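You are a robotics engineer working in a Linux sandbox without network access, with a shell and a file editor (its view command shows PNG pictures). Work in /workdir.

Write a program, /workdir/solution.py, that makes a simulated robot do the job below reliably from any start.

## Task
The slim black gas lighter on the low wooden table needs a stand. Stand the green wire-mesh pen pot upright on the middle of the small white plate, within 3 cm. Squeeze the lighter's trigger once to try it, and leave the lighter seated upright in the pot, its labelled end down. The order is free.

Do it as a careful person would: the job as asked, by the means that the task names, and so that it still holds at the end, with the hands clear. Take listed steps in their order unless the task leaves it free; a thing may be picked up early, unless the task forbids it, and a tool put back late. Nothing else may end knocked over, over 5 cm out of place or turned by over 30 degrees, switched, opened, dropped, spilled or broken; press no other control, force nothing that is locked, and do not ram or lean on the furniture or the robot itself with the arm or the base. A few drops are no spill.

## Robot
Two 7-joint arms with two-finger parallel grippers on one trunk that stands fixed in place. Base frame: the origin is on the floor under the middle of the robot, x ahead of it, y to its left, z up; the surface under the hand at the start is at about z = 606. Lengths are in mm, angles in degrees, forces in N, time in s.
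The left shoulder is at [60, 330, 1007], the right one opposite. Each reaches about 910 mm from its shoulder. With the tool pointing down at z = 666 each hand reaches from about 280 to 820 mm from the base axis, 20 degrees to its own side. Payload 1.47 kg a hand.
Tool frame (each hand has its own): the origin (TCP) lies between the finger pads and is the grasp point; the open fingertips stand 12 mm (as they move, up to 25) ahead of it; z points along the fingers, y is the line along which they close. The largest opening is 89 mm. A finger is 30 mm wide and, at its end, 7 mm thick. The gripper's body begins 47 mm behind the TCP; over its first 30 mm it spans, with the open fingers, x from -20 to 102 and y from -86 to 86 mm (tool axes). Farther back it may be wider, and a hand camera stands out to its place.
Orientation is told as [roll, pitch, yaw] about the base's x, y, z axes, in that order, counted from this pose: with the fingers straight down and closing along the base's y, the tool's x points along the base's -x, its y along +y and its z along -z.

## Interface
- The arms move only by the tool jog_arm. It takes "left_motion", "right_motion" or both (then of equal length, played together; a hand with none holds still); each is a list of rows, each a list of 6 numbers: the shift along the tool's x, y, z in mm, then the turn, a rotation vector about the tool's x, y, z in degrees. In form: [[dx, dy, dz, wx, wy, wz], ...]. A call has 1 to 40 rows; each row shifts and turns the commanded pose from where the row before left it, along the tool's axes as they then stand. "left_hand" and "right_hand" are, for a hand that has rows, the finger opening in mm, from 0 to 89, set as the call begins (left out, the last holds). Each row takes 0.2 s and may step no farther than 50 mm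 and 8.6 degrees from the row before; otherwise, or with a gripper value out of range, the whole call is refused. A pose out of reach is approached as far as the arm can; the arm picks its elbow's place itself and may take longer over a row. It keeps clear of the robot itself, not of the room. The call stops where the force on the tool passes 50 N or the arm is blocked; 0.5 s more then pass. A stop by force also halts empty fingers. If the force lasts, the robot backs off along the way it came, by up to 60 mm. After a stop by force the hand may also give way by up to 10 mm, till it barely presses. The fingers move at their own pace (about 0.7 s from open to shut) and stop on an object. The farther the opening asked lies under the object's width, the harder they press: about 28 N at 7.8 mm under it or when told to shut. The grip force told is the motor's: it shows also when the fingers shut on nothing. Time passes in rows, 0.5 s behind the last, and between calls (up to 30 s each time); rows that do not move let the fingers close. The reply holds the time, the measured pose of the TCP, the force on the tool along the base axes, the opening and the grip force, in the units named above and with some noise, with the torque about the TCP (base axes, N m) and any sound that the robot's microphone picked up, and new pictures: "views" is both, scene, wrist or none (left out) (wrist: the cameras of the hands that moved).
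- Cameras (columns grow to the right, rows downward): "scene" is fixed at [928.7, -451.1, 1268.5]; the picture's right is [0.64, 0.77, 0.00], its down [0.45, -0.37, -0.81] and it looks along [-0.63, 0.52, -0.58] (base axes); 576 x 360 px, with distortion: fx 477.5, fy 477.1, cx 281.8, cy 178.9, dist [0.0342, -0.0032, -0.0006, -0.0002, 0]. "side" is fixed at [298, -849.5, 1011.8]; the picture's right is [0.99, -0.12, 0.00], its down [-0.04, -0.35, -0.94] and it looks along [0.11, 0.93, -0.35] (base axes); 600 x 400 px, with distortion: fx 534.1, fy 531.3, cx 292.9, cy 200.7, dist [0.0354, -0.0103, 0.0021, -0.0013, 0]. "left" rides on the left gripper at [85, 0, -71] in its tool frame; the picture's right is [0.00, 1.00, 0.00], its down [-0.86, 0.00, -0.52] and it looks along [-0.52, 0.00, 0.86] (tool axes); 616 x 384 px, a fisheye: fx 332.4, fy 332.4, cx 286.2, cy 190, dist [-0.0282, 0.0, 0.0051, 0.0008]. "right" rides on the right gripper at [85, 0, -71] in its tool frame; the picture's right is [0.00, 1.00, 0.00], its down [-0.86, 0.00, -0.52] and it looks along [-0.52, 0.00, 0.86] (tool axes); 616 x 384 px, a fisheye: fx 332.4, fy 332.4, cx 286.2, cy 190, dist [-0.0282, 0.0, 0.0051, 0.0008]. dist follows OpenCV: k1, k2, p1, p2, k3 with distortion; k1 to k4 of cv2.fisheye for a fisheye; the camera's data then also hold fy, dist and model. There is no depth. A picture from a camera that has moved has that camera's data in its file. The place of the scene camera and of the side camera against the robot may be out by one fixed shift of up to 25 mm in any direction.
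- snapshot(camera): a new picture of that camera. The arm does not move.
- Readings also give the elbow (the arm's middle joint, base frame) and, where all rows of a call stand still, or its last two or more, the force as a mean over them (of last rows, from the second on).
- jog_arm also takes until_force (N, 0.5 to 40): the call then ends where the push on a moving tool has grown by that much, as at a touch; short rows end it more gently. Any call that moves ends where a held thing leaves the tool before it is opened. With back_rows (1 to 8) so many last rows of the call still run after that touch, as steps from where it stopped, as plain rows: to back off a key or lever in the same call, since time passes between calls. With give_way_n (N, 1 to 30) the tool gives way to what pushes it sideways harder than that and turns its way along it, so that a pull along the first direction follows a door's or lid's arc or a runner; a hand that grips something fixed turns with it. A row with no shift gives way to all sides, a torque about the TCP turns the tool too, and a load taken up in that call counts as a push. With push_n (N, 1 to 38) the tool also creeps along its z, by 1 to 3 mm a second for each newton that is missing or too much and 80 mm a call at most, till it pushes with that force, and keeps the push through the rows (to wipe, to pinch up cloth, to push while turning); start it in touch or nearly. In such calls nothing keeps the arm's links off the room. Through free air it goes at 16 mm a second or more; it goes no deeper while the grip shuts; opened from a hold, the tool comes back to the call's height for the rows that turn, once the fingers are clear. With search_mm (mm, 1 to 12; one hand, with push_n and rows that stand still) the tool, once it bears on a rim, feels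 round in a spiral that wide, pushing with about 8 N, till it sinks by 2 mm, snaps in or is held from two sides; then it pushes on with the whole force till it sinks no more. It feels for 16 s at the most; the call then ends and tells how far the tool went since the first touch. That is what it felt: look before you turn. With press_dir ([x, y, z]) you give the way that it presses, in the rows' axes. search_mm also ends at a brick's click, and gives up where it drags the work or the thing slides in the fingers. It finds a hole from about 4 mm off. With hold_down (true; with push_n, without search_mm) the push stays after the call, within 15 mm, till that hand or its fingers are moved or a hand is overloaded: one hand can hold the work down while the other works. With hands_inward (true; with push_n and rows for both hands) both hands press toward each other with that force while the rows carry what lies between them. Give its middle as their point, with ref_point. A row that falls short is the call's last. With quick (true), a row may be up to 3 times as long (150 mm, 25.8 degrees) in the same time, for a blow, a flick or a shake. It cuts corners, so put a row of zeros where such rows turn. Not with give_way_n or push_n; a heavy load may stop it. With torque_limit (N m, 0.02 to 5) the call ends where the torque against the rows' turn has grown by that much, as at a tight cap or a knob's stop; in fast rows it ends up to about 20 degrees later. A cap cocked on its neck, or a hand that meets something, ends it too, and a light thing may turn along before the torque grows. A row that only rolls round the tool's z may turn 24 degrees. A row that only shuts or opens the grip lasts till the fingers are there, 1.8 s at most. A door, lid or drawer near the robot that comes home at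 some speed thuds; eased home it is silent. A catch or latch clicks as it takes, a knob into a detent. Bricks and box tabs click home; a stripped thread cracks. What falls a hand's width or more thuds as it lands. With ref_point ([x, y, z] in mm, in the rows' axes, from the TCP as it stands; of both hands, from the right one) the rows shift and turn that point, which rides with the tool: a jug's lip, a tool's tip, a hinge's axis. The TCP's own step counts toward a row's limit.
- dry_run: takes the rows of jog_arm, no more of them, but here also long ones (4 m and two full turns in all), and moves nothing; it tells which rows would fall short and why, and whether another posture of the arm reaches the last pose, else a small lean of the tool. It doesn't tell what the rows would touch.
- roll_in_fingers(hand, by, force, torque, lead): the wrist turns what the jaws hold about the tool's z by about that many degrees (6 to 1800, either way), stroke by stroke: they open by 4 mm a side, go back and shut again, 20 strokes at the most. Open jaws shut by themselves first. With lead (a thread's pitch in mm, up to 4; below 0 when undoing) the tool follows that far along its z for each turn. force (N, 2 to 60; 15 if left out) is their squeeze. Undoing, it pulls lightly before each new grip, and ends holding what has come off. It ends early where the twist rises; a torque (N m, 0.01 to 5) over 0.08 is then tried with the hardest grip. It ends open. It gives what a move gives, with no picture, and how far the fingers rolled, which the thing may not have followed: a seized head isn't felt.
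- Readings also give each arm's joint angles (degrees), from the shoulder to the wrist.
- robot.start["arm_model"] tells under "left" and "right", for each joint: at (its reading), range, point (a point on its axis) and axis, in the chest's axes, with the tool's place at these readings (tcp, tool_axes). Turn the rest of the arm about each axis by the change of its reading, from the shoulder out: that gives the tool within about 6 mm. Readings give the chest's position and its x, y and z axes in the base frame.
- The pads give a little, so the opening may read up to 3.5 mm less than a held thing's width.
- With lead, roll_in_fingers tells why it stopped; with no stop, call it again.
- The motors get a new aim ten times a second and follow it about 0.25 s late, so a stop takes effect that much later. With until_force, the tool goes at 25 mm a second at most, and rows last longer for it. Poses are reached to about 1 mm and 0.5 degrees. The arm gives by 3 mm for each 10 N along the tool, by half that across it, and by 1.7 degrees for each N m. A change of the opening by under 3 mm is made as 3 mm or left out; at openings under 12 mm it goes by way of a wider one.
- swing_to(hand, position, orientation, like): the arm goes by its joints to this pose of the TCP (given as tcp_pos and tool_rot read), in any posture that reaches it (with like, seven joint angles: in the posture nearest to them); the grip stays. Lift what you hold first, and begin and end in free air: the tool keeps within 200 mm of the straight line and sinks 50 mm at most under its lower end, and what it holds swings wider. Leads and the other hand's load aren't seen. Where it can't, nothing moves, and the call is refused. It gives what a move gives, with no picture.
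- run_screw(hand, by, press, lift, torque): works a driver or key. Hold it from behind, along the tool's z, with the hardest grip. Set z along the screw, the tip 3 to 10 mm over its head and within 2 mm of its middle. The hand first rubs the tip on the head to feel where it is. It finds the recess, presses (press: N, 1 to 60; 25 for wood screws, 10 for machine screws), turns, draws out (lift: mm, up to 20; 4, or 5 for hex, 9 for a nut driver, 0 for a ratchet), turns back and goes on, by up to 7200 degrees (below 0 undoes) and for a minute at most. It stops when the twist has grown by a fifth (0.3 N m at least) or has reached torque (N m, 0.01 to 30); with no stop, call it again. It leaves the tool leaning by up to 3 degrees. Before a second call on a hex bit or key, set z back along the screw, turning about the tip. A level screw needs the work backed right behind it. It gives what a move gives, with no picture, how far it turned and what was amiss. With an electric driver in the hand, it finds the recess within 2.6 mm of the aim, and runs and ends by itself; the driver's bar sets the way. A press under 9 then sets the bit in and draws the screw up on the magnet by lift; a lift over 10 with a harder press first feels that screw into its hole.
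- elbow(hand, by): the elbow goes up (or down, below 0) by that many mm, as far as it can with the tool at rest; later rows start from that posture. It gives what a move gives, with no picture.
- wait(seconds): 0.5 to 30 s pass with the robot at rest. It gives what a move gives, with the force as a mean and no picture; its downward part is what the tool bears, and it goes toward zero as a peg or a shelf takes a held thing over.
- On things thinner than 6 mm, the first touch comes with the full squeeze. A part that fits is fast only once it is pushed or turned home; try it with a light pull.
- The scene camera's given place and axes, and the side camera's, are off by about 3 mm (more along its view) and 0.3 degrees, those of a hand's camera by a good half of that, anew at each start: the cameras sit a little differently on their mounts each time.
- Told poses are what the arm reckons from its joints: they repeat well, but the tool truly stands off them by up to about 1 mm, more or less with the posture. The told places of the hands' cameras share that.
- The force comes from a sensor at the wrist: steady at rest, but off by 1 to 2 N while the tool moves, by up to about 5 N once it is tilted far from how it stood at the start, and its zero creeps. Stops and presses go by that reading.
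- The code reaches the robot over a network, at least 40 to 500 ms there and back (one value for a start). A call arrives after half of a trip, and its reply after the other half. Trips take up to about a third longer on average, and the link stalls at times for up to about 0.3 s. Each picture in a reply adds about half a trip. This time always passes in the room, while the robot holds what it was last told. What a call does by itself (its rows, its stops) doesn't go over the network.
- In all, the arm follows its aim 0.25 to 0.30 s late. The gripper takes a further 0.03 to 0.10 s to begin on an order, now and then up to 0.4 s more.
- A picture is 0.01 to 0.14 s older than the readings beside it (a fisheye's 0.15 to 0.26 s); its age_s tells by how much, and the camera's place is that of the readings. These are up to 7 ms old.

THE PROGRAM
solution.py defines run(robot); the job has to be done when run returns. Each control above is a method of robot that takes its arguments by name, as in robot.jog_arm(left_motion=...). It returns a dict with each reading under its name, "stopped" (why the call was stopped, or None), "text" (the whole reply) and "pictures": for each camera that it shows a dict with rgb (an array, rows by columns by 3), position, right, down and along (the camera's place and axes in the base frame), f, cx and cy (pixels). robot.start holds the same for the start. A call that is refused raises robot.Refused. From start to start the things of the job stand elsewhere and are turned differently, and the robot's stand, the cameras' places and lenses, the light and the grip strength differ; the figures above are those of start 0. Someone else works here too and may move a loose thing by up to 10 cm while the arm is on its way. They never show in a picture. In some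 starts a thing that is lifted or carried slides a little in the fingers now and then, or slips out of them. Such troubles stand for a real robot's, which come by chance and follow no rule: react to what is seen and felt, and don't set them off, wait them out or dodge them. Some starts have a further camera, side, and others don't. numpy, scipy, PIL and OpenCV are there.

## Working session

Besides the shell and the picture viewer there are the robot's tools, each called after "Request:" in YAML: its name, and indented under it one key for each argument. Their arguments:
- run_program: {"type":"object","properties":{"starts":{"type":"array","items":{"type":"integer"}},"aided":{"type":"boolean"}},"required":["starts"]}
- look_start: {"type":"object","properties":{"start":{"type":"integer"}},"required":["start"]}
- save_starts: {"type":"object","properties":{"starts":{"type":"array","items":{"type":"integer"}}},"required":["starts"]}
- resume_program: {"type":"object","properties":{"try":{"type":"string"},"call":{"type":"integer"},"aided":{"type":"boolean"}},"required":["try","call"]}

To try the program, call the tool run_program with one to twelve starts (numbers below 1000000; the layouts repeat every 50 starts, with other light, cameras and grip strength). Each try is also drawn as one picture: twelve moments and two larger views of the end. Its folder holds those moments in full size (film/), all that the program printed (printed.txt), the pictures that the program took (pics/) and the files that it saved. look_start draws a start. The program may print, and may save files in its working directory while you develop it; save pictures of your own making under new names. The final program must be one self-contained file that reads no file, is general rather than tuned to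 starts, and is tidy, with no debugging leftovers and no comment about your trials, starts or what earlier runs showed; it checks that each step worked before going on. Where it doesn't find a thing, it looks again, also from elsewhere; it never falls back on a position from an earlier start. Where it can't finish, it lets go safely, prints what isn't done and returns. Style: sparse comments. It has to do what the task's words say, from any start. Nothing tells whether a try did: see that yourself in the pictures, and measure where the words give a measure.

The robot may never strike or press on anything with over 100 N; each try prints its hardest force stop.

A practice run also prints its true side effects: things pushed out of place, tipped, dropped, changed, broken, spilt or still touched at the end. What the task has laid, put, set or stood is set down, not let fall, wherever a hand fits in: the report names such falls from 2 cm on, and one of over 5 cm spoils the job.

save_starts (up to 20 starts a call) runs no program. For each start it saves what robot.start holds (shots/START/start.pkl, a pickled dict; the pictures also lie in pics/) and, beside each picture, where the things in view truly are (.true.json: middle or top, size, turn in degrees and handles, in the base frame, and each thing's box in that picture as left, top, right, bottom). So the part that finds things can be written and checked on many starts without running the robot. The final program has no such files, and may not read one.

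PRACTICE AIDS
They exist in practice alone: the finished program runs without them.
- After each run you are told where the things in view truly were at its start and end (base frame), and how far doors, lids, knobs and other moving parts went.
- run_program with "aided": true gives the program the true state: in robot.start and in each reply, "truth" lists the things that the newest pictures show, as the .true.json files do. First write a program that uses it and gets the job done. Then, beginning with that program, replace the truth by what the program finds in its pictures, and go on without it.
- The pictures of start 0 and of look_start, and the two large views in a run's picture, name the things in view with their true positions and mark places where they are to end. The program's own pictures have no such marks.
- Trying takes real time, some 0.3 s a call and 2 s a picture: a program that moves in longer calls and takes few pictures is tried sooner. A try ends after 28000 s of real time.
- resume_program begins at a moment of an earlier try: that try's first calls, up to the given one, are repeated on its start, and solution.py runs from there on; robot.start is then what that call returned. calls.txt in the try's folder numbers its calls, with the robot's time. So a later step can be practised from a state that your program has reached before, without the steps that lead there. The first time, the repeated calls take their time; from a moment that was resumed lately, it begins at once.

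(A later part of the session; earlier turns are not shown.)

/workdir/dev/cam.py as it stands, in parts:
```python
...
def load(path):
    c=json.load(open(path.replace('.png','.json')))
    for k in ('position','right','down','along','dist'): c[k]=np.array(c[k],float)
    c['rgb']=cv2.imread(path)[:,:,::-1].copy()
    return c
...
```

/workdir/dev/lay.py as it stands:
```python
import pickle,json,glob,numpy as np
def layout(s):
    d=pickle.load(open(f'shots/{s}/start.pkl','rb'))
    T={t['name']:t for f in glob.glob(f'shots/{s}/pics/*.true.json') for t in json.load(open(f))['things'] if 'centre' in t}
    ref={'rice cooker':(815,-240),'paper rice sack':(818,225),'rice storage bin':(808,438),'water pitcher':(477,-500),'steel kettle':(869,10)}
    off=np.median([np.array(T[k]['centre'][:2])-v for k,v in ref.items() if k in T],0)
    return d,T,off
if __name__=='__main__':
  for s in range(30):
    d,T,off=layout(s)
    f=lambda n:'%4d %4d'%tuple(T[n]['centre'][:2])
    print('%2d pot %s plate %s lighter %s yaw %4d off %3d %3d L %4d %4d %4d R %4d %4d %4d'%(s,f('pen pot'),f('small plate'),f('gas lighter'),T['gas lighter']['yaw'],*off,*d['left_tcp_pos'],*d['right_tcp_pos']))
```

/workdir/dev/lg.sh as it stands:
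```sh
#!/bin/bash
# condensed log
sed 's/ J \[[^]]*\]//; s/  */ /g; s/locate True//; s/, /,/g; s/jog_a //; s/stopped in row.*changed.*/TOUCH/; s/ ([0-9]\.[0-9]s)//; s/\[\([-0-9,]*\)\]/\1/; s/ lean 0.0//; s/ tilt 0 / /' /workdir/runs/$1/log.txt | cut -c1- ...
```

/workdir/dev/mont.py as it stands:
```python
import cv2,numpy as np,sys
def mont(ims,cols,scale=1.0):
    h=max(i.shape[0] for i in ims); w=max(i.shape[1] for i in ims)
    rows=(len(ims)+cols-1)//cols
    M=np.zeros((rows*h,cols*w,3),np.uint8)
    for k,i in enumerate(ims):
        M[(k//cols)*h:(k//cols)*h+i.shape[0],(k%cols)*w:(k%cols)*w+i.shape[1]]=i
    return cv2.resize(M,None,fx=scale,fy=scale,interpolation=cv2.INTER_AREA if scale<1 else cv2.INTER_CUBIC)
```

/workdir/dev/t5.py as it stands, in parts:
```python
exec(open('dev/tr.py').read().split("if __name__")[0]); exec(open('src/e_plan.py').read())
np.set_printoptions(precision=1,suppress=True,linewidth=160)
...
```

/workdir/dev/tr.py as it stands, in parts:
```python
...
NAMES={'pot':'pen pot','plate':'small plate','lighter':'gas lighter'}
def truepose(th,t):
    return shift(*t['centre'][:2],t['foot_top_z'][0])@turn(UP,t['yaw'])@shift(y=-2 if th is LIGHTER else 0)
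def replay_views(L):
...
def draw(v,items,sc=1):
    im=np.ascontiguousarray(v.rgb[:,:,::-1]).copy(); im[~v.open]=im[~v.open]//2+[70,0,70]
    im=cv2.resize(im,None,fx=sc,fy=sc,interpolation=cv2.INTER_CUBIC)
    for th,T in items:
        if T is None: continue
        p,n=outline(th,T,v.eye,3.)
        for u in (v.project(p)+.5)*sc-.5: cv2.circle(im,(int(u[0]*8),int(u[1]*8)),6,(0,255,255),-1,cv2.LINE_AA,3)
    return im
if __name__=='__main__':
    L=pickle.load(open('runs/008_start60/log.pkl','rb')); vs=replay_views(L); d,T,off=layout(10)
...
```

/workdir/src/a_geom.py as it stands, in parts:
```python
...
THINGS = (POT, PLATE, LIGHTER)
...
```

Request:
run_program:
  starts: [2,10,18,24,27,28]
  aided: true

```text
start 2: the program ran to its end; ended at 173 s after 93 calls; force stops 0; side effects: none; picture: runs/011_start2/film.png
truly, at the start (base frame, mm): pen pot middle [494.0, -235.0, 655.0], turned 68.0 degrees; small plate middle [520.0, 14.0, 616.0], turned -67.0 degrees; gas lighter middle [581.0, 242.0, 714.0], turned -57.0 degrees; gas lighter trigger middle [559.0, 228.0, 731.0], slid to -0.0 (shut 0.0, open 2.0); pen pot top [494.0, -235.0, 610.0], turned 68.0 degrees; rice cooker menu key middle [663.0, -240.0, 756.0], slid to -0.0 (shut 0.0, open 2.0); rice cooker stop key middle [704.0, -179.0, 768.0], slid to -0.0 (shut 0.0, open 2.0); rice cooker cook key middle [704.0, -301.0, 768.0], slid to -0.0 (shut 0.0, open 2.0); rice cooker lid release button middle [784.0, -240.0, 790.0], slid to -0.0 (shut 0.0, open 2.0); water pitcher lid middle [450.0, -500.0, 832.0], turned to -0.0 degrees (shut 0.0, open 100.0); paper rice sack middle [818.0, 225.0, 815.0], turned -12.0 degrees; large measuring beaker middle [672.0, 440.0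, 1108.0], turned 0.0 degrees; rice cooker middle [815.0, -240.0, 693.0], turned -90.0 degrees; rice bin lid middle [808.0, 438.0, 999.0], turned 0.0 degrees; water pitcher middle [477.0, -500.0, 719.0], turned 0.0 degrees; brown rice bag middle [715.0, 438.0, 719.0], turned 0.0 degrees
truly, at the end (base frame, mm): pen pot middle [519.0, 14.0, 664.0], turned 93.0 degrees; small plate middle [519.0, 14.0, 616.0], turned -67.0 degrees; gas lighter middle [520.0, 13.0, 726.0], turned -60.0 degrees; gas lighter trigger middle [497.0, -1.0, 744.0], slid to -0.0 (shut 0.0, open 2.0); pen pot top [519.0, 14.0, 619.0], turned 93.0 degrees; water pitcher lid middle [450.0, -500.0, 832.0], turned to -0.0 degrees (shut 0.0, open 100.0); large measuring beaker middle [672.0, 440.0, 1108.0], turned 0.0 degrees; water pitcher middle [477.0, -500.0, 719.0], turned 0.0 degrees; rice cooker menu key middle [663.0, -240.0, 756.0], slid to -0.0 (shut 0.0, open 2.0); brown rice bag middle [715.0, 438.0, 719.0], turned 0.0 degrees; rice bin lid middle [808.0, 438.0, 999.0], turned 0.0 degrees; rice cooker cook key middle [704.0, -301.0, 768.0], slid to -0.0 (shut 0.0, open 2.0)
truly, parts that move: gas lighter trigger slides from 0 (shut) to 2 (open) mm: -0 at the start, -0 to 1.8 on the way, -0 at the end; rice cooker menu key slides from 0 (shut) to 2 (open) mm: -0 at the start, -0 to -0 on the way, -0 at the end; rice cooker stop key slides from 0 (shut) to 2 (open) mm: -0 at the start, -0 to -0 on the way, -0 at the end; rice cooker cook key slides from 0 (shut) to 2 (open) mm: -0 at the start, -0 to -0 on the way, -0 at the end; rice cooker lid release button slides from 0 (shut) to 2 (open) mm: -0 at the start, -0 to -0 on the way, -0 at the end; water pitcher lid turns from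 0 (shut) to 100 (open) degrees: -0 at the start, -0 to -0 on the way, -0 at the end; rice cooker lid turns from 0 (shut) to 85 (open) degrees: 1.1 at the start, 1.1 to 1.1 on the way, 1.1 at the end
Looking again: the pot is not where it was.
The job is done.
cpu 17 s, 94 calls

start 10: the program ran to its end; ended at 190 s after 105 calls; force stops 0; side effects: none; picture: runs/011_start10/film.png
truly, at the start (base frame, mm): pen pot middle [355.0, -376.0, 655.0], turned 176.0 degrees; small plate middle [489.0, 86.0, 616.0], turned 166.0 degrees; gas lighter middle [561.0, 325.0, 714.0], turned -115.0 degrees; gas lighter trigger middle [538.0, 336.0, 731.0], slid to -0.0 (shut 0.0, open 2.0); pen pot top [355.0, -376.0, 610.0], turned 176.0 degrees; brown rice bag middle [715.0, 388.0, 719.0], turned 0.0 degrees; paper rice sack middle [818.0, 175.0, 815.0], turned -12.0 degrees; large measuring beaker middle [672.0, 390.0, 1108.0], turned 0.0 degrees; rice bin lid middle [808.0, 388.0, 999.0], turned 0.0 degrees; rice storage bin middle [808.0, 388.0, 798.0], turned 0.0 degrees; rice cooker menu key middle [663.0, -290.0, 756.0], slid to -0.0 (shut 0.0, open 2.0); rice cooker stop key middle [704.0, -229.0, 768.0], slid to -0.0 (shut 0.0, open 2.0); brown rice bag middle [902.0, 388.0, 739.0], turned 0.0 degrees; barley pouch middle [886.0, 388.0, 1049.0], turned 0.0 degrees; kettle lid middle [850.0, -35.0, 797.0], turned 0.0 degrees; water pitcher lid middle [450.0, -550.0, 832.0], turned to -0.0 degrees (shut 0.0, open 100.0)
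truly, at the end (base frame, mm): pen pot middle [489.0, 86.0, 664.0], turned 170.0 degrees; small plate middle [489.0, 86.0, 616.0], turned 166.0 degrees; gas lighter middle [490.0, 79.0, 726.0], turned -149.0 degrees; gas lighter trigger middle [477.0, 101.0, 744.0], slid to -0.0 (shut 0.0, open 2.0); pen pot top [489.0, 87.0, 619.0], turned 170.0 degrees; water pitcher lid middle [450.0, -550.0, 832.0], turned to -0.0 degrees (shut 0.0, open 100.0); sticky note middle [277.0, 482.0, 1213.0], turned 0.0 degrees; large measuring beaker middle [672.0, 390.0, 1108.0], turned 0.0 degrees; water pitcher middle [477.0, -550.0, 719.0], turned 0.0 degrees; rice cooker menu key middle [663.0, -290.0, 756.0], slid to -0.0 (shut 0.0, open 2.0); brown rice bag middle [715.0, 388.0, 719.0], turned 0.0 degrees; rice bin lid middle [808.0, 388.0, 999.0], turned 0.0 degrees; rice cooker cook key middle [704.0, -351.0, 768.0], slid to -0.0 (shut 0.0, open 2.0); clipboard middle [220.0, 483.0, 1338.0], turned 0.0 degrees; rice cooker stop key middle [704.0, -229.0, 768.0], slid to -0.0 (shut 0.0, open 2.0)
truly, parts that move: gas lighter trigger slides from 0 (shut) to 2 (open) mm: -0 at the start, -0 to 1.8 on the way, -0 at the end; rice cooker menu key slides from 0 (shut) to 2 (open) mm: -0 at the start, -0 to -0 on the way, -0 at the end; rice cooker stop key slides from 0 (shut) to 2 (open) mm: -0 at the start, -0 to -0 on the way, -0 at the end; water pitcher lid turns from 0 (shut) to 100 (open) degrees: -0 at the start, -0 to -0 on the way, -0 at the end; rice cooker cook key slides from 0 (shut) to 2 (open) mm: -0 at the start, -0 to -0 on the way, -0 at the end; rice cooker lid release button slides from 0 (shut) to 2 (open) mm: -0 at the start, -0 to -0 on the way, -0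 at the end; rice cooker lid turns from 0 (shut) to 85 (open) degrees: 1.1 at the start, 1.1 to 1.1 on the way, 1.1 at the end
Looking again: the lighter has slid in the fingers.
Letting go here: the lighter has slipped out of the fingers.
The job is done.
cpu 20 s, 106 calls

start 18: the program ran to its end; ended at 304 s after 207 calls; force stops 0; side effects: none; picture: runs/011_start18/film.png
truly, at the start (base frame, mm): pen pot middle [472.0, -115.0, 655.0], turned 126.0 degrees; small plate middle [446.0, 77.0, 616.0], turned 118.0 degrees; gas lighter middle [733.0, 155.0, 714.0], turned -155.0 degrees; gas lighter trigger middle [722.0, 178.0, 731.0], slid to -0.0 (shut 0.0, open 2.0); pen pot top [472.0, -115.0, 610.0], turned 126.0 degrees; rice cooker menu key middle [713.0, -190.0, 756.0], slid to -0.0 (shut 0.0, open 2.0); rice cooker stop key middle [754.0, -129.0, 768.0], slid to -0.0 (shut 0.0, open 2.0); water pitcher lid middle [500.0, -450.0, 832.0], turned to -0.0 degrees (shut 0.0, open 100.0); rice cooker cook key middle [754.0, -251.0, 768.0], slid to -0.0 (shut 0.0, open 2.0); rice cooker lid release button middle [834.0, -190.0, 790.0], slid to -0.0 (shut 0.0, open 2.0); water pitcher middle [527.0, -450.0, 719.0], turned 0.0 degrees; rice cooker middle [865.0, -190.0, 693.0], turned -90.0 degrees
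truly, at the end (base frame, mm): pen pot middle [446.0, 77.0, 664.0], turned 128.0 degrees; small plate middle [446.0, 77.0, 616.0], turned 118.0 degrees; gas lighter middle [447.0, 77.0, 726.0], turned -151.0 degrees; gas lighter trigger middle [434.0, 100.0, 743.0], slid to -0.0 (shut 0.0, open 2.0); pen pot top [445.0, 77.0, 619.0], turned 128.0 degrees; water pitcher lid middle [500.0, -450.0, 832.0], turned to -0.0 degrees (shut 0.0, open 100.0); water pitcher middle [527.0, -450.0, 719.0], turned 0.0 degrees; large measuring beaker middle [722.0, 490.0, 1108.0], turned 0.0 degrees
truly, parts that move: gas lighter trigger slides from 0 (shut) to 2 (open) mm: -0 at the start, -0 to 1.8 on the way, -0 at the end; rice cooker menu key slides from 0 (shut) to 2 (open) mm: -0 at the start, -0 to -0 on the way, -0 at the end; rice cooker stop key slides from 0 (shut) to 2 (open) mm: -0 at the start, -0 to -0 on the way, -0 at the end; water pitcher lid turns from 0 (shut) to 100 (open) degrees: -0 at the start, -0 to -0 on the way, -0 at the end; rice cooker cook key slides from 0 (shut) to 2 (open) mm: -0 at the start, -0 to -0 on the way, -0 at the end; rice cooker lid release button slides from 0 (shut) to 2 (open) mm: -0 at the start, -0 to -0 on the way, -0 at the end; rice cooker lid turns from 0 (shut) to 85 (open) degrees: 1.1 at the start, 1.1 to 1.1 on the way, 1.1 at the end
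Letting go here: the lighter has slipped out of the fingers.
Looking again: the lighter is not where it was.
Looking again: the lighter has slipped out of the fingers.
The job is done.
cpu 39 s, 208 calls

start 24: the program ran to its end; ended at 156 s after 102 calls; force stops 0; side effects: none; picture: runs/011_start24/film.png
truly, at the start (base frame, mm): pen pot middle [494.0, -393.0, 655.0], turned 1.0 degrees; small plate middle [519.0, 150.0, 616.0], turned 113.0 degrees; gas lighter middle [644.0, 156.0, 714.0], turned -64.0 degrees; gas lighter trigger middle [621.0, 145.0, 731.0], slid to -0.0 (shut 0.0, open 2.0); pen pot top [494.0, -393.0, 610.0], turned 1.0 degrees; paper rice sack middle [818.0, 225.0, 815.0], turned -12.0 degrees; kettle lid middle [850.0, 15.0, 797.0], turned 0.0 degrees; rice cooker menu key middle [663.0, -240.0, 756.0], slid to -0.0 (shut 0.0, open 2.0); water pitcher lid middle [450.0, -500.0, 832.0], turned to -0.0 degrees (shut 0.0, open 100.0); rice cooker stop key middle [704.0, -179.0, 768.0], slid to -0.0 (shut 0.0, open 2.0); steel kettle middle [869.0, 10.0, 723.0], turned 165.0 degrees; rice cooker cook key middle [704.0, -301.0, 768.0], slid to -0.0 (shut 0.0, open 2.0); large measuring beaker middle [672.0, 440.0, 1108.0], turned 0.0 degrees; water pitcher middle [477.0, -500.0, 719.0], turned 0.0 degrees; brown rice bag middle [715.0, 438.0, 719.0], turned 0.0 degrees; rice bin lid middle [808.0, 438.0, 999.0], turned 0.0 degrees
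truly, at the end (base frame, mm): pen pot middle [519.0, 150.0, 664.0], turned 58.0 degrees; small plate middle [519.0, 150.0, 616.0], turned 113.0 degrees; gas lighter middle [524.0, 152.0, 726.0], turned -60.0 degrees; gas lighter trigger middle [502.0, 138.0, 743.0], slid to -0.0 (shut 0.0, open 2.0); pen pot top [519.0, 151.0, 619.0], turned 58.0 degrees; water pitcher lid middle [450.0, -500.0, 832.0], turned to -0.0 degrees (shut 0.0, open 100.0); large measuring beaker middle [672.0, 440.0, 1108.0], turned 0.0 degrees; water pitcher middle [477.0, -500.0, 719.0], turned 0.0 degrees; rice cooker menu key middle [663.0, -240.0, 756.0], slid to -0.0 (shut 0.0, open 2.0); brown rice bag middle [715.0, 438.0, 719.0], turned 0.0 degrees; rice bin lid middle [808.0, 438.0, 999.0], turned 0.0 degrees; rice cooker cook key middle [704.0, -301.0, 768.0], slid to -0.0 (shut 0.0, open 2.0)
truly, parts that move: gas lighter trigger slides from 0 (shut) to 2 (open) mm: -0 at the start, -0 to 1.8 on the way, -0 at the end; rice cooker menu key slides from 0 (shut) to 2 (open) mm: -0 at the start, -0 to -0 on the way, -0 at the end; water pitcher lid turns from 0 (shut) to 100 (open) degrees: -0 at the start, -0 to -0 on the way, -0 at the end; rice cooker stop key slides from 0 (shut) to 2 (open) mm: -0 at the start, -0 to -0 on the way, -0 at the end; rice cooker cook key slides from 0 (shut) to 2 (open) mm: -0 at the start, -0 to -0 on the way, -0 at the end; rice cooker lid release button slides from 0 (shut) to 2 (open) mm: -0 at the start, -0 to -0 on the way, -0 at the end; rice cooker lid turns from 0 (shut) to 85 (open) degrees: 1.1 at the start, 1.1 to 1.1 on the way, 1.1 at the end
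Looking again: the pot is not where it was.
The job is done.
cpu 18 s, 103 calls

start 27: the program ran to its end; ended at 243 s after 152 calls; force stops 0; side effects: none; picture: runs/011_start27/film.png
truly, at the start (base frame, mm): pen pot middle [472.0, -162.0, 655.0], turned 31.0 degrees; small plate middle [581.0, 81.0, 616.0], turned 44.0 degrees; gas lighter middle [680.0, 282.0, 714.0], turned 0.0 degrees; gas lighter trigger middle [680.0, 257.0, 731.0], slid to -0.0 (shut 0.0, open 2.0); pen pot top [472.0, -162.0, 610.0], turned 31.0 degrees; rice cooker menu key middle [663.0, -240.0, 756.0], slid to -0.0 (shut 0.0, open 2.0); rice cooker stop key middle [704.0, -179.0, 768.0], slid to -0.0 (shut 0.0, open 2.0); rice cooker cook key middle [704.0, -301.0, 768.0], slid to -0.0 (shut 0.0, open 2.0); rice cooker lid release button middle [784.0, -240.0, 790.0], slid to -0.0 (shut 0.0, open 2.0); paper rice sack middle [818.0, 225.0, 815.0], turned -12.0 degrees; brown rice bag middle [715.0, 438.0, 719.0], turned 0.0 degrees; rice cooker lid middle [863.0, -240.0, 766.0], turned to 1.1 degrees (shut 0.0, open 85.0); rice cooker middle [815.0, -240.0, 693.0], turned -90.0 degrees; rice storage bin middle [808.0, 438.0, 798.0], turned 0.0 degrees; large measuring beaker middle [672.0, 440.0, 1108.0], turned 0.0 degrees; water pitcher lid middle [450.0, -500.0, 832.0], turned to -0.0 degrees (shut 0.0, open 100.0)
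truly, at the end (base frame, mm): pen pot middle [581.0, 80.0, 664.0], turned -3.0 degrees; small plate middle [581.0, 81.0, 616.0], turned 44.0 degrees; gas lighter middle [582.0, 88.0, 726.0], turned -30.0 degrees; gas lighter trigger middle [569.0, 66.0, 744.0], slid to -0.0 (shut 0.0, open 2.0); pen pot top [582.0, 79.0, 619.0], turned -3.0 degrees; water pitcher lid middle [450.0, -500.0, 832.0], turned to -0.0 degrees (shut 0.0, open 100.0); large measuring beaker middle [672.0, 440.0, 1108.0], turned 0.0 degrees; water pitcher middle [477.0, -500.0, 719.0], turned 0.0 degrees; rice cooker menu key middle [663.0, -240.0, 756.0], slid to -0.0 (shut 0.0, open 2.0); brown rice bag middle [715.0, 438.0, 719.0], turned 0.0 degrees; rice bin lid middle [808.0, 438.0, 999.0], turned 0.0 degrees; rice cooker cook key middle [704.0, -301.0, 768.0], slid to -0.0 (shut 0.0, open 2.0)
truly, parts that move: gas lighter trigger slides from 0 (shut) to 2 (open) mm: -0 at the start, -0 to 1.8 on the way, -0 at the end; rice cooker menu key slides from 0 (shut) to 2 (open) mm: -0 at the start, -0 to -0 on the way, -0 at the end; rice cooker stop key slides from 0 (shut) to 2 (open) mm: -0 at the start, -0 to -0 on the way, -0 at the end; rice cooker cook key slides from 0 (shut) to 2 (open) mm: -0 at the start, -0 to -0 on the way, -0 at the end; rice cooker lid release button slides from 0 (shut) to 2 (open) mm: -0 at the start, -0 to -0 on the way, -0 at the end; rice cooker lid turns from 0 (shut) to 85 (open) degrees: 1.1 at the start, 1.1 to 1.1 on the way, 1.1 at the end; water pitcher lid turns from 0 (shut) to 100 (open) degrees: -0 at the start, -0 to -0 on the way, -0 at the end
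Looking again: the left hand did not arrive: stopped in row 9 (left hand): the force on the tool changed by as much as was asked; the commanded pose n
Looking again: the left hand did not arrive: stopped in row 4 (left hand): the force on the tool changed by as much as was asked; the commanded pose n
Looking again: the left hand did not arrive: stopped in row 8 (left hand): the force on the tool changed by as much as was asked; the commanded pose n
The job is done.
cpu 42 s, 153 calls

start 28: the program ran to its end; ended at 198 s after 124 calls; force stops 0; side effects: none; picture: runs/011_start28/film.png
truly, at the start (base frame, mm): pen pot middle [323.0, -164.0, 655.0], turned 161.0 degrees; small plate middle [275.0, -4.0, 616.0], turned -66.0 degrees; gas lighter middle [619.0, 258.0, 714.0], turned -141.0 degrees; gas lighter trigger middle [602.0, 278.0, 731.0], slid to -0.0 (shut 0.0, open 2.0); pen pot top [323.0, -164.0, 610.0], turned 161.0 degrees; rice cooker stop key middle [654.0, -129.0, 768.0], slid to -0.0 (shut 0.0, open 2.0); rice cooker lid release button middle [734.0, -190.0, 790.0], slid to -0.0 (shut 0.0, open 2.0); rice cooker menu key middle [613.0, -190.0, 756.0], slid to -0.0 (shut 0.0, open 2.0); rice cooker cook key middle [654.0, -251.0, 768.0], slid to -0.0 (shut 0.0, open 2.0); rice cooker lid middle [813.0, -190.0, 766.0], turned to 1.1 degrees (shut 0.0, open 85.0); paper rice sack middle [768.0, 275.0, 815.0], turned -12.0 degrees; rice cooker middle [765.0, -190.0, 693.0], turned -90.0 degrees; brown rice bag middle [665.0, 488.0, 719.0], turned 0.0 degrees; rice storage bin middle [758.0, 488.0, 798.0], turned 0.0 degrees; kettle lid middle [800.0, 65.0, 797.0], turned 0.0 degrees; rice bin lid middle [758.0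, 488.0, 999.0], turned 0.0 degrees
truly, at the end (base frame, mm): pen pot middle [275.0, -4.0, 664.0], turned 155.0 degrees; small plate middle [275.0, -4.0, 616.0], turned -66.0 degrees; gas lighter middle [274.0, -9.0, 726.0], turned 178.0 degrees; gas lighter trigger middle [275.0, 17.0, 743.0], slid to -0.0 (shut 0.0, open 2.0); pen pot top [276.0, -4.0, 619.0], turned 155.0 degrees; water pitcher lid middle [400.0, -450.0, 832.0], turned to -0.0 degrees (shut 0.0, open 100.0); large measuring beaker middle [622.0, 490.0, 1108.0], turned 0.0 degrees; rice cooker menu key middle [613.0, -190.0, 756.0], slid to -0.0 (shut 0.0, open 2.0); water pitcher middle [427.0, -450.0, 719.0], turned 0.0 degrees; rice cooker cook key middle [654.0, -251.0, 768.0], slid to -0.0 (shut 0.0, open 2.0); rice cooker stop key middle [654.0, -129.0, 768.0], slid to -0.0 (shut 0.0, open 2.0); rice cooker lid release button middle [734.0, -190.0, 790.0], slid to -0.0 (shut 0.0, open 2.0); rice bin lid middle [758.0, 488.0, 999.0], turned 0.0 degrees; brown rice bag middle [665.0, 488.0, 719.0], turned 0.0 degrees; rice storage bin middle [758.0, 488.0, 798.0], turned 0.0 degrees; paper rice sack middle [768.0, 275.0, 815.0], turned -12.0 degrees
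truly, parts that move: gas lighter trigger slides from 0 (shut) to 2 (open) mm: -0 at the start, -0 to 1.8 on the way, -0 at the end; rice cooker stop key slides from 0 (shut) to 2 (open) mm: -0 at the start, -0 to -0 on the way, -0 at the end; rice cooker lid release button slides from 0 (shut) to 2 (open) mm: -0 at the start, -0 to -0 on the way, -0 at the end; rice cooker menu key slides from 0 (shut) to 2 (open) mm: -0 at the start, -0 to -0 on the way, -0 at the end; rice cooker cook key slides from 0 (shut) to 2 (open) mm: -0 at the start, -0 to -0 on the way, -0 at the end; rice cooker lid turns from 0 (shut) to 85 (open) degrees: 1.1 at the start, 1.1 to 1.1 on the way, 1.1 at the end; water pitcher lid turns from 0 (shut) to 100 (open) degrees: -0 at the start, -0 to -0 on the way, -0 at the end
Looking again: the pot is not where it was.
Looking again: the lighter has slid in the fingers.
The job is done.
cpu 28 s, 125 calls
```

```bash
cd /workdir; for s in 10 18; do echo == $s; dev/lg.sh 011_start$s 118 | awk '/plan_pick lighter/{p=1} p' | grep -v 'swing\|  plate at\|w 88\|w 89' | head -$([ $s = 10 ] && echo 26 || echo 75); done
```

```text
== 10
 plan_pick lighter->pot left cost 11.8 tilt 30
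 #46 t88 l 531,338,920 w 52.0 F [0.6,-0.1,-0.2]
 #47 t90 l 531,339,856 w 52.0 F [0.4,-0.2,-0.2]
  lighter at 558,327,714 lean 0.1 | err [-3.4,1.8,-0.5] dyaw 1 q0.72 h138 n8
 #50 t92 l 531,339,856 w 52.0 F [0.1,-0.1,-0.2]
  lighter at 557,327,714 lean 0.1 | err [-3.6,1.6,-0.5] dyaw 1 q0.72 h138 n8
 #53 t97 l 558,327,805 w 52.0 F [0.4,-0.1,-0.2]
 #54 t98 l 558,327,805 w 21.6 F [0.5,-0.2,-0.1]
 #55 t102 l 520,198,824 w 22.0 F [0.3,0.7,0.3]
 see_load True lighter at 527,201,714 lean 5.1 | err [-1.3,2.5,-0.9] tilt 5 dyaw 15 best q0.76 n11 slid [19.6 17.5]
  pot at 487,87,662 lean 0.4 | err [-2.3,0.7,-2.3] tilt 1 q0.60 h152 n1
Looking again: the lighter has slid in the fingers.
 #58 t105 l 490,190,843 w 0.0 F [0.8,0.3,-0.7] stopped in row 4 (left hand): the held thing left the tool; the command
Letting go here: the lighter has slipped out of the fingers.
 #59 t107 l 491,190,844 w 52.0 F [0.8,0.4,-0.4]
 #60 t109 l 481,218,895 w 52.0 F [0.8,0.4,-0.5]
 #61 t110 l 481,218,926 w 52.0 F [0.6,0.4,-0.7]
  pot at 486,85,662 lean 1.0 | err [-3.4,-1.2,-2.1] tilt 1 q0.55 h140 n1
  lighter at 532,196,713 | err [-2.9,1.8,-0.6] dyaw 3 q0.80 h180 n8
 plan_pick lighter->pot left cost 2.2 tilt 15
 #67 t121 l 541,183,920 w 52.0 F [0.1,-0.4,0.6]
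 #68 t123 l 540,182,861 w 52.0 F [-0.2,-0.4,0.6]
  lighter at 533,195,714 | err [-1.7,1.2,-0.5] dyaw -0 q0.75 h118 n8
 #71 t128 l 533,195,802 w 52.0 F [-0.1,-0.4,0.5]
 #72 t130 l 533,195,803 w 21.6 F [0.0,-0.2,0.7]
 #73 t132 l 533,194,824 w 21.6 F [0.0,-0.2,-0.7]
== 18
 plan_pick lighter->pot left cost 5.4 tilt 15
 #43 t70 l 725,174,920 w 52.1 F [-0.6,0.5,-0.4]
 #44 t72 l 725,175,860 w 52.1 F [-0.4,0.2,-0.2]
  lighter at 732,158,713 | err [-0.5,3.1,-0.5] dyaw 0 q0.70 h82 n8
 #47 t74 l 726,173,862 w 52.1 F [-0.2,0.3,0.2]
  lighter at 733,158,713 | err [-0.5,2.8,-0.5] dyaw 0 q0.71 h81 n8
 #50 t78 l 732,158,802 w 52.1 F [-0.1,0.3,0.4]
 #51 t80 l 732,158,802 w 21.4 F [-0.2,0.4,0.3]
 #52 t83 l 564,112,824 w 22.1 F [0.4,0.2,2.8]
 see_load True lighter at 570,118,715 lean 4.1 | err [-0.9,2.1,0.0] tilt 5 dyaw -1 best q0.85 n11 slid [20.3 4. ]
  pot at 446,78,662 lean 1.2 | err [0.4,0.6,-1.6] tilt 1 q0.57 h124 n1
Looking again: the lighter has slid in the fingers.
 #55 t87 l 577,61,841 w 22.1 F [-0.4,0.2,-1.1]
 #56 t89 l 578,-60,843 w 22.1 F [-0.4,0.5,-1.7]
 see_load True lighter at 577,-61,739 lean 0.7 | err [0.4,1.5,6.0] tilt 2 dyaw -1 best q0.70 n11 slid [14.9 2.9]
 #59 t91 l 580,-57,838 w 22.1 F [0.1,0.4,-1.3]
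 see_load True lighter at 580,-53,727 lean 1.1 | err [0.2,4.9,-0.1] tilt 2 dyaw -0 best q0.69 n11 slid [22.1 4.2]
 #62 t93 l 581,-62,845 w 22.1 F [0.0,0.8,-1.1]
 see_load True lighter at 579,-58,734 lean 0.4 | err [0.4,4.4,0.1] tilt 1 dyaw -0 best q0.71 n11 slid [21.9 4.1]
 #65 t95 l 582,-62,844 w 22.1 F [-0.4,0.7,-0.9]
 #66 t96 l 581,-62,834 w 22.1 F [-0.1,0.2,-1.1]
 #67 t99 l 581,-62,824 w 22.1 F [-0.2,0.3,0.4] TOUCH
 #68 t101 l 581,-61,824 w 52.5 F [0.4,0.2,0.5]
 #69 t103 l 585,-48,883 w 52.5 F [-0.4,0.7,-0.1]
 #70 t104 l 586,-47,920 w 52.5 F [-0.2,0.5,-0.1]
  pot at 445,83,663 lean 0.6 | err [-0.7,5.8,-1.0] tilt 1 q0.55 h138 n15
  lighter at 575,-51,713 | err [-2.8,10.9,-0.5] dyaw -1 q0.78 h115 n8
 plan_pick lighter->pot left cost 1.5 tilt 0
 #76 t116 l 575,-51,920 w 52.1 F [-0.1,0.7,0.4]
 #77 t117 l 575,-51,860 w 52.1 F [-0.3,0.6,-0.2]
  lighter at 580,-60,714 lean 0.1 | err [1.8,2.0,-0.5] dyaw -1 q0.70 h69 n8
 #80 t119 l 579,-60,860 w 52.1 F [-0.1,0.1,0.1]
  lighter at 580,-61,714 lean 0.1 | err [2.4,0.6,-0.5] dyaw -1 q0.66 h62 n8
 #83 t123 l 581,-61,800 w 52.1 F [-0.3,0.4,0.1]
 #84 t125 l 581,-61,800 w 21.4 F [-0.4,0.4,0.0]
 #85 t128 l 529,-5,821 w 22.1 F [-0.2,0.1,2.7]
 see_load True lighter at 531,-1,714 lean 3.4 | err [-0.0,3.2,-0.0] tilt 3 dyaw 0 best q0.71 n11 slid [20.6 3.9]
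  pot at 446,77,663 lean 1.8 | err [-0.1,0.4,-0.8] tilt 1 q0.59 h97 n1
Looking again: the lighter has slid in the fingers.
 #88 t131 l 534,6,840 w 22.1 F [-0.3,-0.2,-1.0]
 #89 t133 l 582,-56,840 w 22.1 F [0.1,0.3,-1.2]
 see_load True lighter at 581,-57,733 lean 0.4 | err [1.0,2.6,-0.0] tilt 1 dyaw 0 best q0.58 n11 slid [20.3 3.9]
 #92 t135 l 581,-56,830 w 22.1 F [-0.5,0.3,-1.1]
 #93 t138 l 582,-55,820 w 22.1 F [0.3,0.0,0.3] TOUCH
 #94 t139 l 581,-55,820 w 51.5 F [0.2,0.1,-0.1]
 #95 t142 l 582,-51,880 w 51.5 F [-0.1,0.4,0.0]
 #96 t143 l 582,-52,920 w 51.5 F [-0.1,0.0,0.2]
  pot at 446,82,663 lean 0.8 | err [0.3,5.2,-0.7] tilt 1 q0.54 h136 n15
  lighter at 580,-52,713 | err [-1.3,9.4,-0.5] dyaw 1 q0.84 h122 n8
 plan_pick lighter->pot left cost 1.7 tilt 0
 #102 t156 l 580,-52,920 w 51.5 F [0.2,0.0,0.1]
 #103 t158 l 579,-51,860 w 51.5 F [0.0,0.0,0.0]
  lighter at 580,-61,714 | err [-0.7,0.2,-0.5] dyaw 0 q0.69 h56 n8
 #106 t160 l 580,-61,860 w 51.5 F [-0.3,0.2,0.1]
  lighter at 580,-61,714 lean 0.1 | err [-1.2,-0.1,-0.5] dyaw 1 q0.71 h60 n8
 #109 t164 l 579,-61,799 w 51.5 F [0.2,0.2,0.3]
 #110 t165 l 579,-61,799 w 21.4 F [-0.2,0.3,0.5]
 #111 t168 l 528,-8,820 w 22.1 F [-0.2,0.2,-1.3]
 see_load True lighter at 533,-14,718 lean 1.7 | err [-0.6,-0.7,2.5] tilt 3 dyaw 1 best q0.85 n11 slid [17.7 1.8]
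  pot at 444,77,663 lean 0.2 | err [-2.4,-0.1,-0.9] tilt 1 q0.45 h97 n15
Looking again: the lighter has slid in the fingers.
 #114 t170 l 534,-9,839 w 0.0 F [-0.9,0.2,2.8] stopped in row 5 (left hand): the held thing left the tool; the command
Letting go here: the lighter has slipped out of the fingers.
 #115 t172 l 534,-9,839 w 52.1 F [-0.5,0.1,0.3]
 #116 t174 l 536,-10,899 w 52.1 F [-0.4,0.3,-0.1]
 #117 t175 l 536,-10,929 w 52.1 F [-0.4,0.6,0.1]
  pot at 446,82,664 lean 1.1 | err [-0.5,4.6,-0.4] tilt 1 q0.57 h126 n1
  lighter at 536,-9,713 | err [1.6,4.0,-0.5] dyaw 1 q0.84 h112 n8
 plan_pick lighter->pot right cost 1.5 tilt 0
 #123 t188 r 535,-9,920 w 52.1 F [-0.1,-0.1,-0.3]
 #124 t190 r 536,-9,860 w 52.1 F [-0.1,0.1,-0.4]
  lighter at 536,-10,713 | err [1.9,2.6,-0.5] dyaw -173 q0.72 h91 n8
Looking again: the lighter is not where it was.
 #127 t192 r 536,-9,919 w 52.1 F [0.0,0.1,-0.4]
 #128 t194 r 536,-10,950 w 52.1 F [0.0,0.1,-0.4]
```

```bash
cd /workdir && dev/lg.sh 011_start18 118 | awk '/#128 /{p=1} p' | grep -v 'swing\|  plate at\|w 88\|w 89' | head -48; for s in 28 27; do echo == $s; dev/lg.sh 011_start$s 118 | awk '/plan_pick lighter/{p=1} p' | grep -v 'swing\|  plate at\|w 88\|w 89' | head -$([ $s = 28 ] && echo 12 || echo 48); done
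```

```text
 #128 t194 r 536,-10,950 w 52.1 F [0.0,0.1,-0.4]
  pot at 446,82,663 lean 1.0 | err [0.0,5.0,-0.6] tilt 1 q0.56 h124 n1
  lighter at 536,-8,713 | err [1.9,4.6,-0.6] dyaw 3 q0.83 h111 n8
 plan_pick lighter->pot right cost 1.7 tilt 15
 #134 t204 r 527,5,920 w 52.1 F [0.1,-0.8,-0.2]
 #135 t206 r 527,4,861 w 52.1 F [0.2,-0.7,-0.5]
  lighter at 533,-5,714 | err [-1.5,7.9,-0.5] dyaw -0 q0.71 h78 n8
 #138 t208 r 525,8,861 w 52.1 F [0.3,-0.8,-0.5]
  lighter at 536,-10,714 | err [1.8,3.4,-0.5] dyaw -1 q0.75 h72 n8
 #141 t210 r 528,4,861 w 52.1 F [0.1,-0.7,-0.4]
  lighter at 532,-5,714 | err [-1.8,8.4,-0.5] dyaw 3 q0.65 h67 n8
 #144 t211 r 524,9,861 w 52.1 F [0.2,-0.5,-0.5]
  lighter at 536,-11,714 | err [2.2,2.3,-0.5] dyaw -2 q0.77 h84 n8
 #147 t213 r 529,2,861 w 52.1 F [0.3,-0.7,-0.7]
  lighter at 532,-3,714 | err [-2.5,9.8,-0.5] dyaw 2 q0.63 h66 n8
 #150 t217 r 532,-4,804 w 52.1 F [0.4,-0.5,-0.5]
 #151 t219 r 532,-4,804 w 21.4 F [0.1,-0.7,-0.4]
 #152 t221 r 532,-2,822 w 21.4 F [0.3,-0.6,-1.9]
 see_load True lighter at 536,-2,730 lean 0.5 | err [-1.0,8.5,-3.1] tilt 1 dyaw 1 best q0.58 n11 slid [4.3 0.7]
  pot at 446,82,663 lean 0.6 | err [-0.0,4.5,-1.0] tilt 1 q0.46 h66 n15
 #155 t223 r 532,-2,897 w 0.0 F [0.3,-0.8,-0.6] stopped in row 4 (right hand): the held thing left the tool; the comma
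Looking again: the lighter has slipped out of the fingers.
 #156 t225 r 532,-1,897 w 52.1 F [0.3,-0.6,-0.3]
 #157 t227 r 524,12,955 w 52.1 F [0.3,-0.6,-0.5]
 #158 t228 r 524,12,985 w 52.1 F [0.2,-0.8,-0.6]
  pot at 446,82,663 lean 0.9 | err [0.1,5.3,-0.6] tilt 1 q0.57 h125 n1
  lighter at 539,7,713 | err [2.1,4.6,-0.6] dyaw -1 q0.83 h102 n8
 plan_pick lighter->pot left cost 1.7 tilt 15
 #164 t241 l 531,20,920 w 52.1 F [0.2,0.0,-0.2]
 #165 t242 l 532,20,860 w 52.1 F [-0.8,-0.1,0.0]
  lighter at 536,3,714 | err [-1.3,0.8,-0.4] dyaw -1 q0.71 h97 n8
 #168 t244 l 528,16,862 w 52.1 F [-0.3,0.2,-0.1]
  lighter at 535,3,714 | err [-1.5,1.0,-0.4] dyaw -1 q0.71 h84 n8
 #171 t248 l 536,2,802 w 52.1 F [-0.5,-0.1,-0.1]
 #172 t250 l 536,3,802 w 21.4 F [-0.3,0.7,-0.1]
 #173 t252 l 534,2,824 w 21.4 F [-0.1,-0.2,-0.7]
 see_load True lighter at 535,2,735 lean 0.3 | err [-1.3,0.8,-0.1] tilt 1 dyaw -0 best q0.67 n11 slid [1.2 0.4]
  pot at 443,77,664 lean 0.4 | err [-2.7,-0.2,-0.2] tilt 1 q0.39 h69 n15
 #176 t256 l 446,81,944 w 21.4 F [-0.5,-0.1,-1.3]
 see_load True lighter at 446,80,856 lean 0.3 | err [-1.1,0.3,1.2] tilt 1 dyaw 0 best q0.76 n11 slid [1.6 0.2]
  pot at 444,77,664 lean 0.6 | err [-1.7,-0.2,0.2] tilt 1 q0.63 h144 n1
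 #179 t258 l 446,76,946 w 21.4 F [-0.6,0.5,-1.4]
 see_load True lighter at 446,75,857 lean 0.3 | err [-1.1,1.0,0.1] tilt 1 dyaw 0 best q0.76 n11 slid [1. 0.4]
  pot at 444,77,664 lean 0.6 | err [-1.6,0.3,-0.3] tilt 1 q0.59 h135 n1
 #182 t265 l 445,76,825 w 21.4 F [0.0,0.1,-1.5]
 #183 t267 l 445,76,816 w 21.4 F [-0.2,0.3,0.1] TOUCH
 #184 t269 l 445,76,816 w 52.1 F [-0.4,0.3,0.2]
 #185 t271 l 437,90,873 w 52.1 F [0.0,0.0,0.0]
== 28
 plan_pick lighter->pot left cost 7.9 tilt 15
 #55 t87 l 602,268,920 w 52.0 F [0.3,-0.2,-0.1]
 #56 t88 l 601,269,860 w 52.0 F [-0.1,-0.3,0.1]
  lighter at 615,261,714 lean 0.1 | err [-3.8,2.5,-0.4] dyaw -1 q0.72 h139 n8
 #59 t92 l 616,260,803 w 52.0 F [0.1,-0.2,0.1]
 #60 t94 l 616,261,803 w 22.1 F [0.1,0.0,0.4]
 #61 t100 l 366,63,824 w 21.6 F [0.1,-0.2,-1.3]
 see_load True lighter at 360,54,718 lean 4.2 | err [-3.0,-4.3,-15.6] dyaw 25 best q0.59 n11 slid [23.8 26.8]
  pot at 271,-5,662 lean 0.7 | err [-4.1,-0.8,-2.3] tilt 1 q0.45 h105 n15
Looking again: the lighter has slid in the fingers.
 #64 t103 l 373,77,838 w 21.6 F [0.0,0.0,-1.2]
 #65 t106 l 483,30,838 w 21.6 F [-0.2,0.3,-1.1]
== 27
 plan_pick lighter->pot left cost 9.0 tilt 30
 #52 t90 l 676,248,920 w 51.9 F [-0.4,0.2,0.5]
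 #53 t92 l 675,248,856 w 51.9 F [-0.4,0.3,0.3]
  lighter at 681,283,713 | err [0.8,1.0,-0.6] dyaw 1 q0.72 h152 n8
 #56 t94 l 681,253,856 w 51.9 F [-0.1,0.2,0.5]
  lighter at 681,284,713 | err [0.7,1.5,-0.6] dyaw 0 q0.74 h152 n8
 #59 t97 l 681,270,826 w 51.9 F [0.2,0.6,0.2] TOUCH
Looking again: the left hand did not arrive: TOUCH
 #60 t99 l 681,240,879 w 51.9 F [-0.5,0.3,0.4]
 #61 t101 l 680,241,920 w 51.9 F [0.1,0.5,0.4]
  pot at 578,79,665 lean 1.5 | err [-3.2,-0.5,0.6] tilt 2 q0.64 h112 n1
  lighter at 674,278,713 lean 0.1 | err [-6.3,-4.2,-0.6] dyaw 4 q0.75 h192 n8
 plan_pick lighter->pot left cost 8.2 tilt 45
 #67 t114 l 676,236,920 w 51.9 F [-0.3,0.7,0.4]
 #68 t116 l 676,236,846 w 51.7 F [-5.0,0.0,3.8]
  lighter at 678,282,713 | err [-2.2,0.1,-0.5] dyaw 0 q0.74 h114 n8
 #71 t118 l 678,239,846 w 51.7 F [-5.3,-0.8,4.5]
  lighter at 678,282,713 | err [-2.5,0.2,-0.5] dyaw -1 q0.75 h119 n8
 #74 t120 l 678,246,841 w 51.7 F [-2.0,1.5,2.4] TOUCH
Looking again: the left hand did not arrive: TOUCH
 #75 t122 l 678,202,882 w 51.9 F [-0.3,0.5,0.3]
 #76 t124 l 678,203,920 w 51.9 F [0.0,0.3,0.6]
  pot at 578,80,665 lean 1.3 | err [-2.9,-0.5,0.6] tilt 2 q0.64 h111 n1
  lighter at 674,278,713 lean 0.1 | err [-6.1,-4.0,-0.6] dyaw 3 q0.75 h191 n8
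 plan_pick lighter->pot left cost 8.4 tilt 45
 #82 t138 l 676,236,920 w 51.9 F [-0.2,0.5,0.6]
 #83 t139 l 676,236,845 w 51.9 F [-0.8,0.9,1.5]
  lighter at 681,284,713 | err [0.5,2.1,-0.6] dyaw 5 q0.65 h126 n8
 #86 t142 l 685,243,846 w 51.9 F [-1.9,2.0,2.7]
  lighter at 682,286,713 | err [1.7,4.0,-0.7] dyaw -6 q0.66 h123 n8
 #89 t144 l 677,243,846 w 51.9 F [-0.2,0.5,0.5]
  lighter at 681,284,713 | err [1.2,2.2,-0.7] dyaw 3 q0.65 h120 n8
 #92 t146 l 684,242,845 w 51.9 F [-0.5,1.4,1.5]
  lighter at 681,285,713 | err [1.0,3.3,-0.6] dyaw -8 q0.63 h120 n8
 #95 t148 l 674,243,846 w 51.9 F [-0.3,0.4,0.7]
  lighter at 681,283,713 | err [1.1,1.4,-0.7] dyaw 2 q0.65 h120 n8
 #98 t151 l 678,263,826 w 51.9 F [-2.3,-0.3,1.4] TOUCH
Looking again: the left hand did not arrive: TOUCH
 #99 t154 l 676,220,867 w 51.9 F [-0.1,0.4,0.6]
 #100 t155 l 676,220,920 w 51.9 F [-0.1,0.7,0.8]
  pot at 578,79,665 lean 1.5 | err [-2.5,-0.9,0.7] tilt 2 q0.62 h107 n1
  lighter at 674,278,713 lean 0.1 | err [-5.8,-3.5,-0.6] dyaw 3 q0.73 h186 n8
 plan_pick lighter->pot left cost 10.5 tilt 45
 #106 t168 l 659,239,920 w 51.9 F [-0.2,0.1,0.4]
 #107 t169 l 658,239,846 w 51.9 F [-0.4,0.5,0.4]
  lighter at 678,282,713 | err [-2.0,0.2,-0.5] dyaw 1 q0.66 h112 n8
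 #110 t171 l 662,243,846 w 51.9 F [-0.2,0.4,0.6]
  lighter at 678,283,713 | err [-1.8,0.5,-0.5] dyaw 1 q0.68 h113 n8
```

```bash
cd /workdir && cat > dev/pv.py <<'EOF'
# pv.py run:call ... -> pictures with true outlines, and the lighter map
exec(open('dev/tr.py').read().split("if __name__")[0])
ims=[]; cache={}; name=sys.argv[1]
for a in sys.argv[2:]:
    r,c=a.split(':'); 
    if r not in cache: cache={r:{v.call:v for v in replay_views(pickle.load(open(f'runs/{r}/log.pkl','rb')))}}
    v=cache[r][int(c)]; T={t['name']:t for t in v.truth or [] if 'centre' in t}
    ims.append(draw(v,[(th,truepose(th,T[NAMES[th.name]])) for th in THINGS if NAMES[th.name] in T and th.name==name]))
    if name!='-': ims.append(cv2.cvtColor(np.uint8(v.maps[name]*127+128),cv2.COLOR_GRAY2BGR))
cv2.imwrite('v/a.png',mont(ims,2,1.0))
EOF
python dev/pv.py lighter 011_start18:140 011_start28:62 011_start27:69
```

```text
(no output)
```

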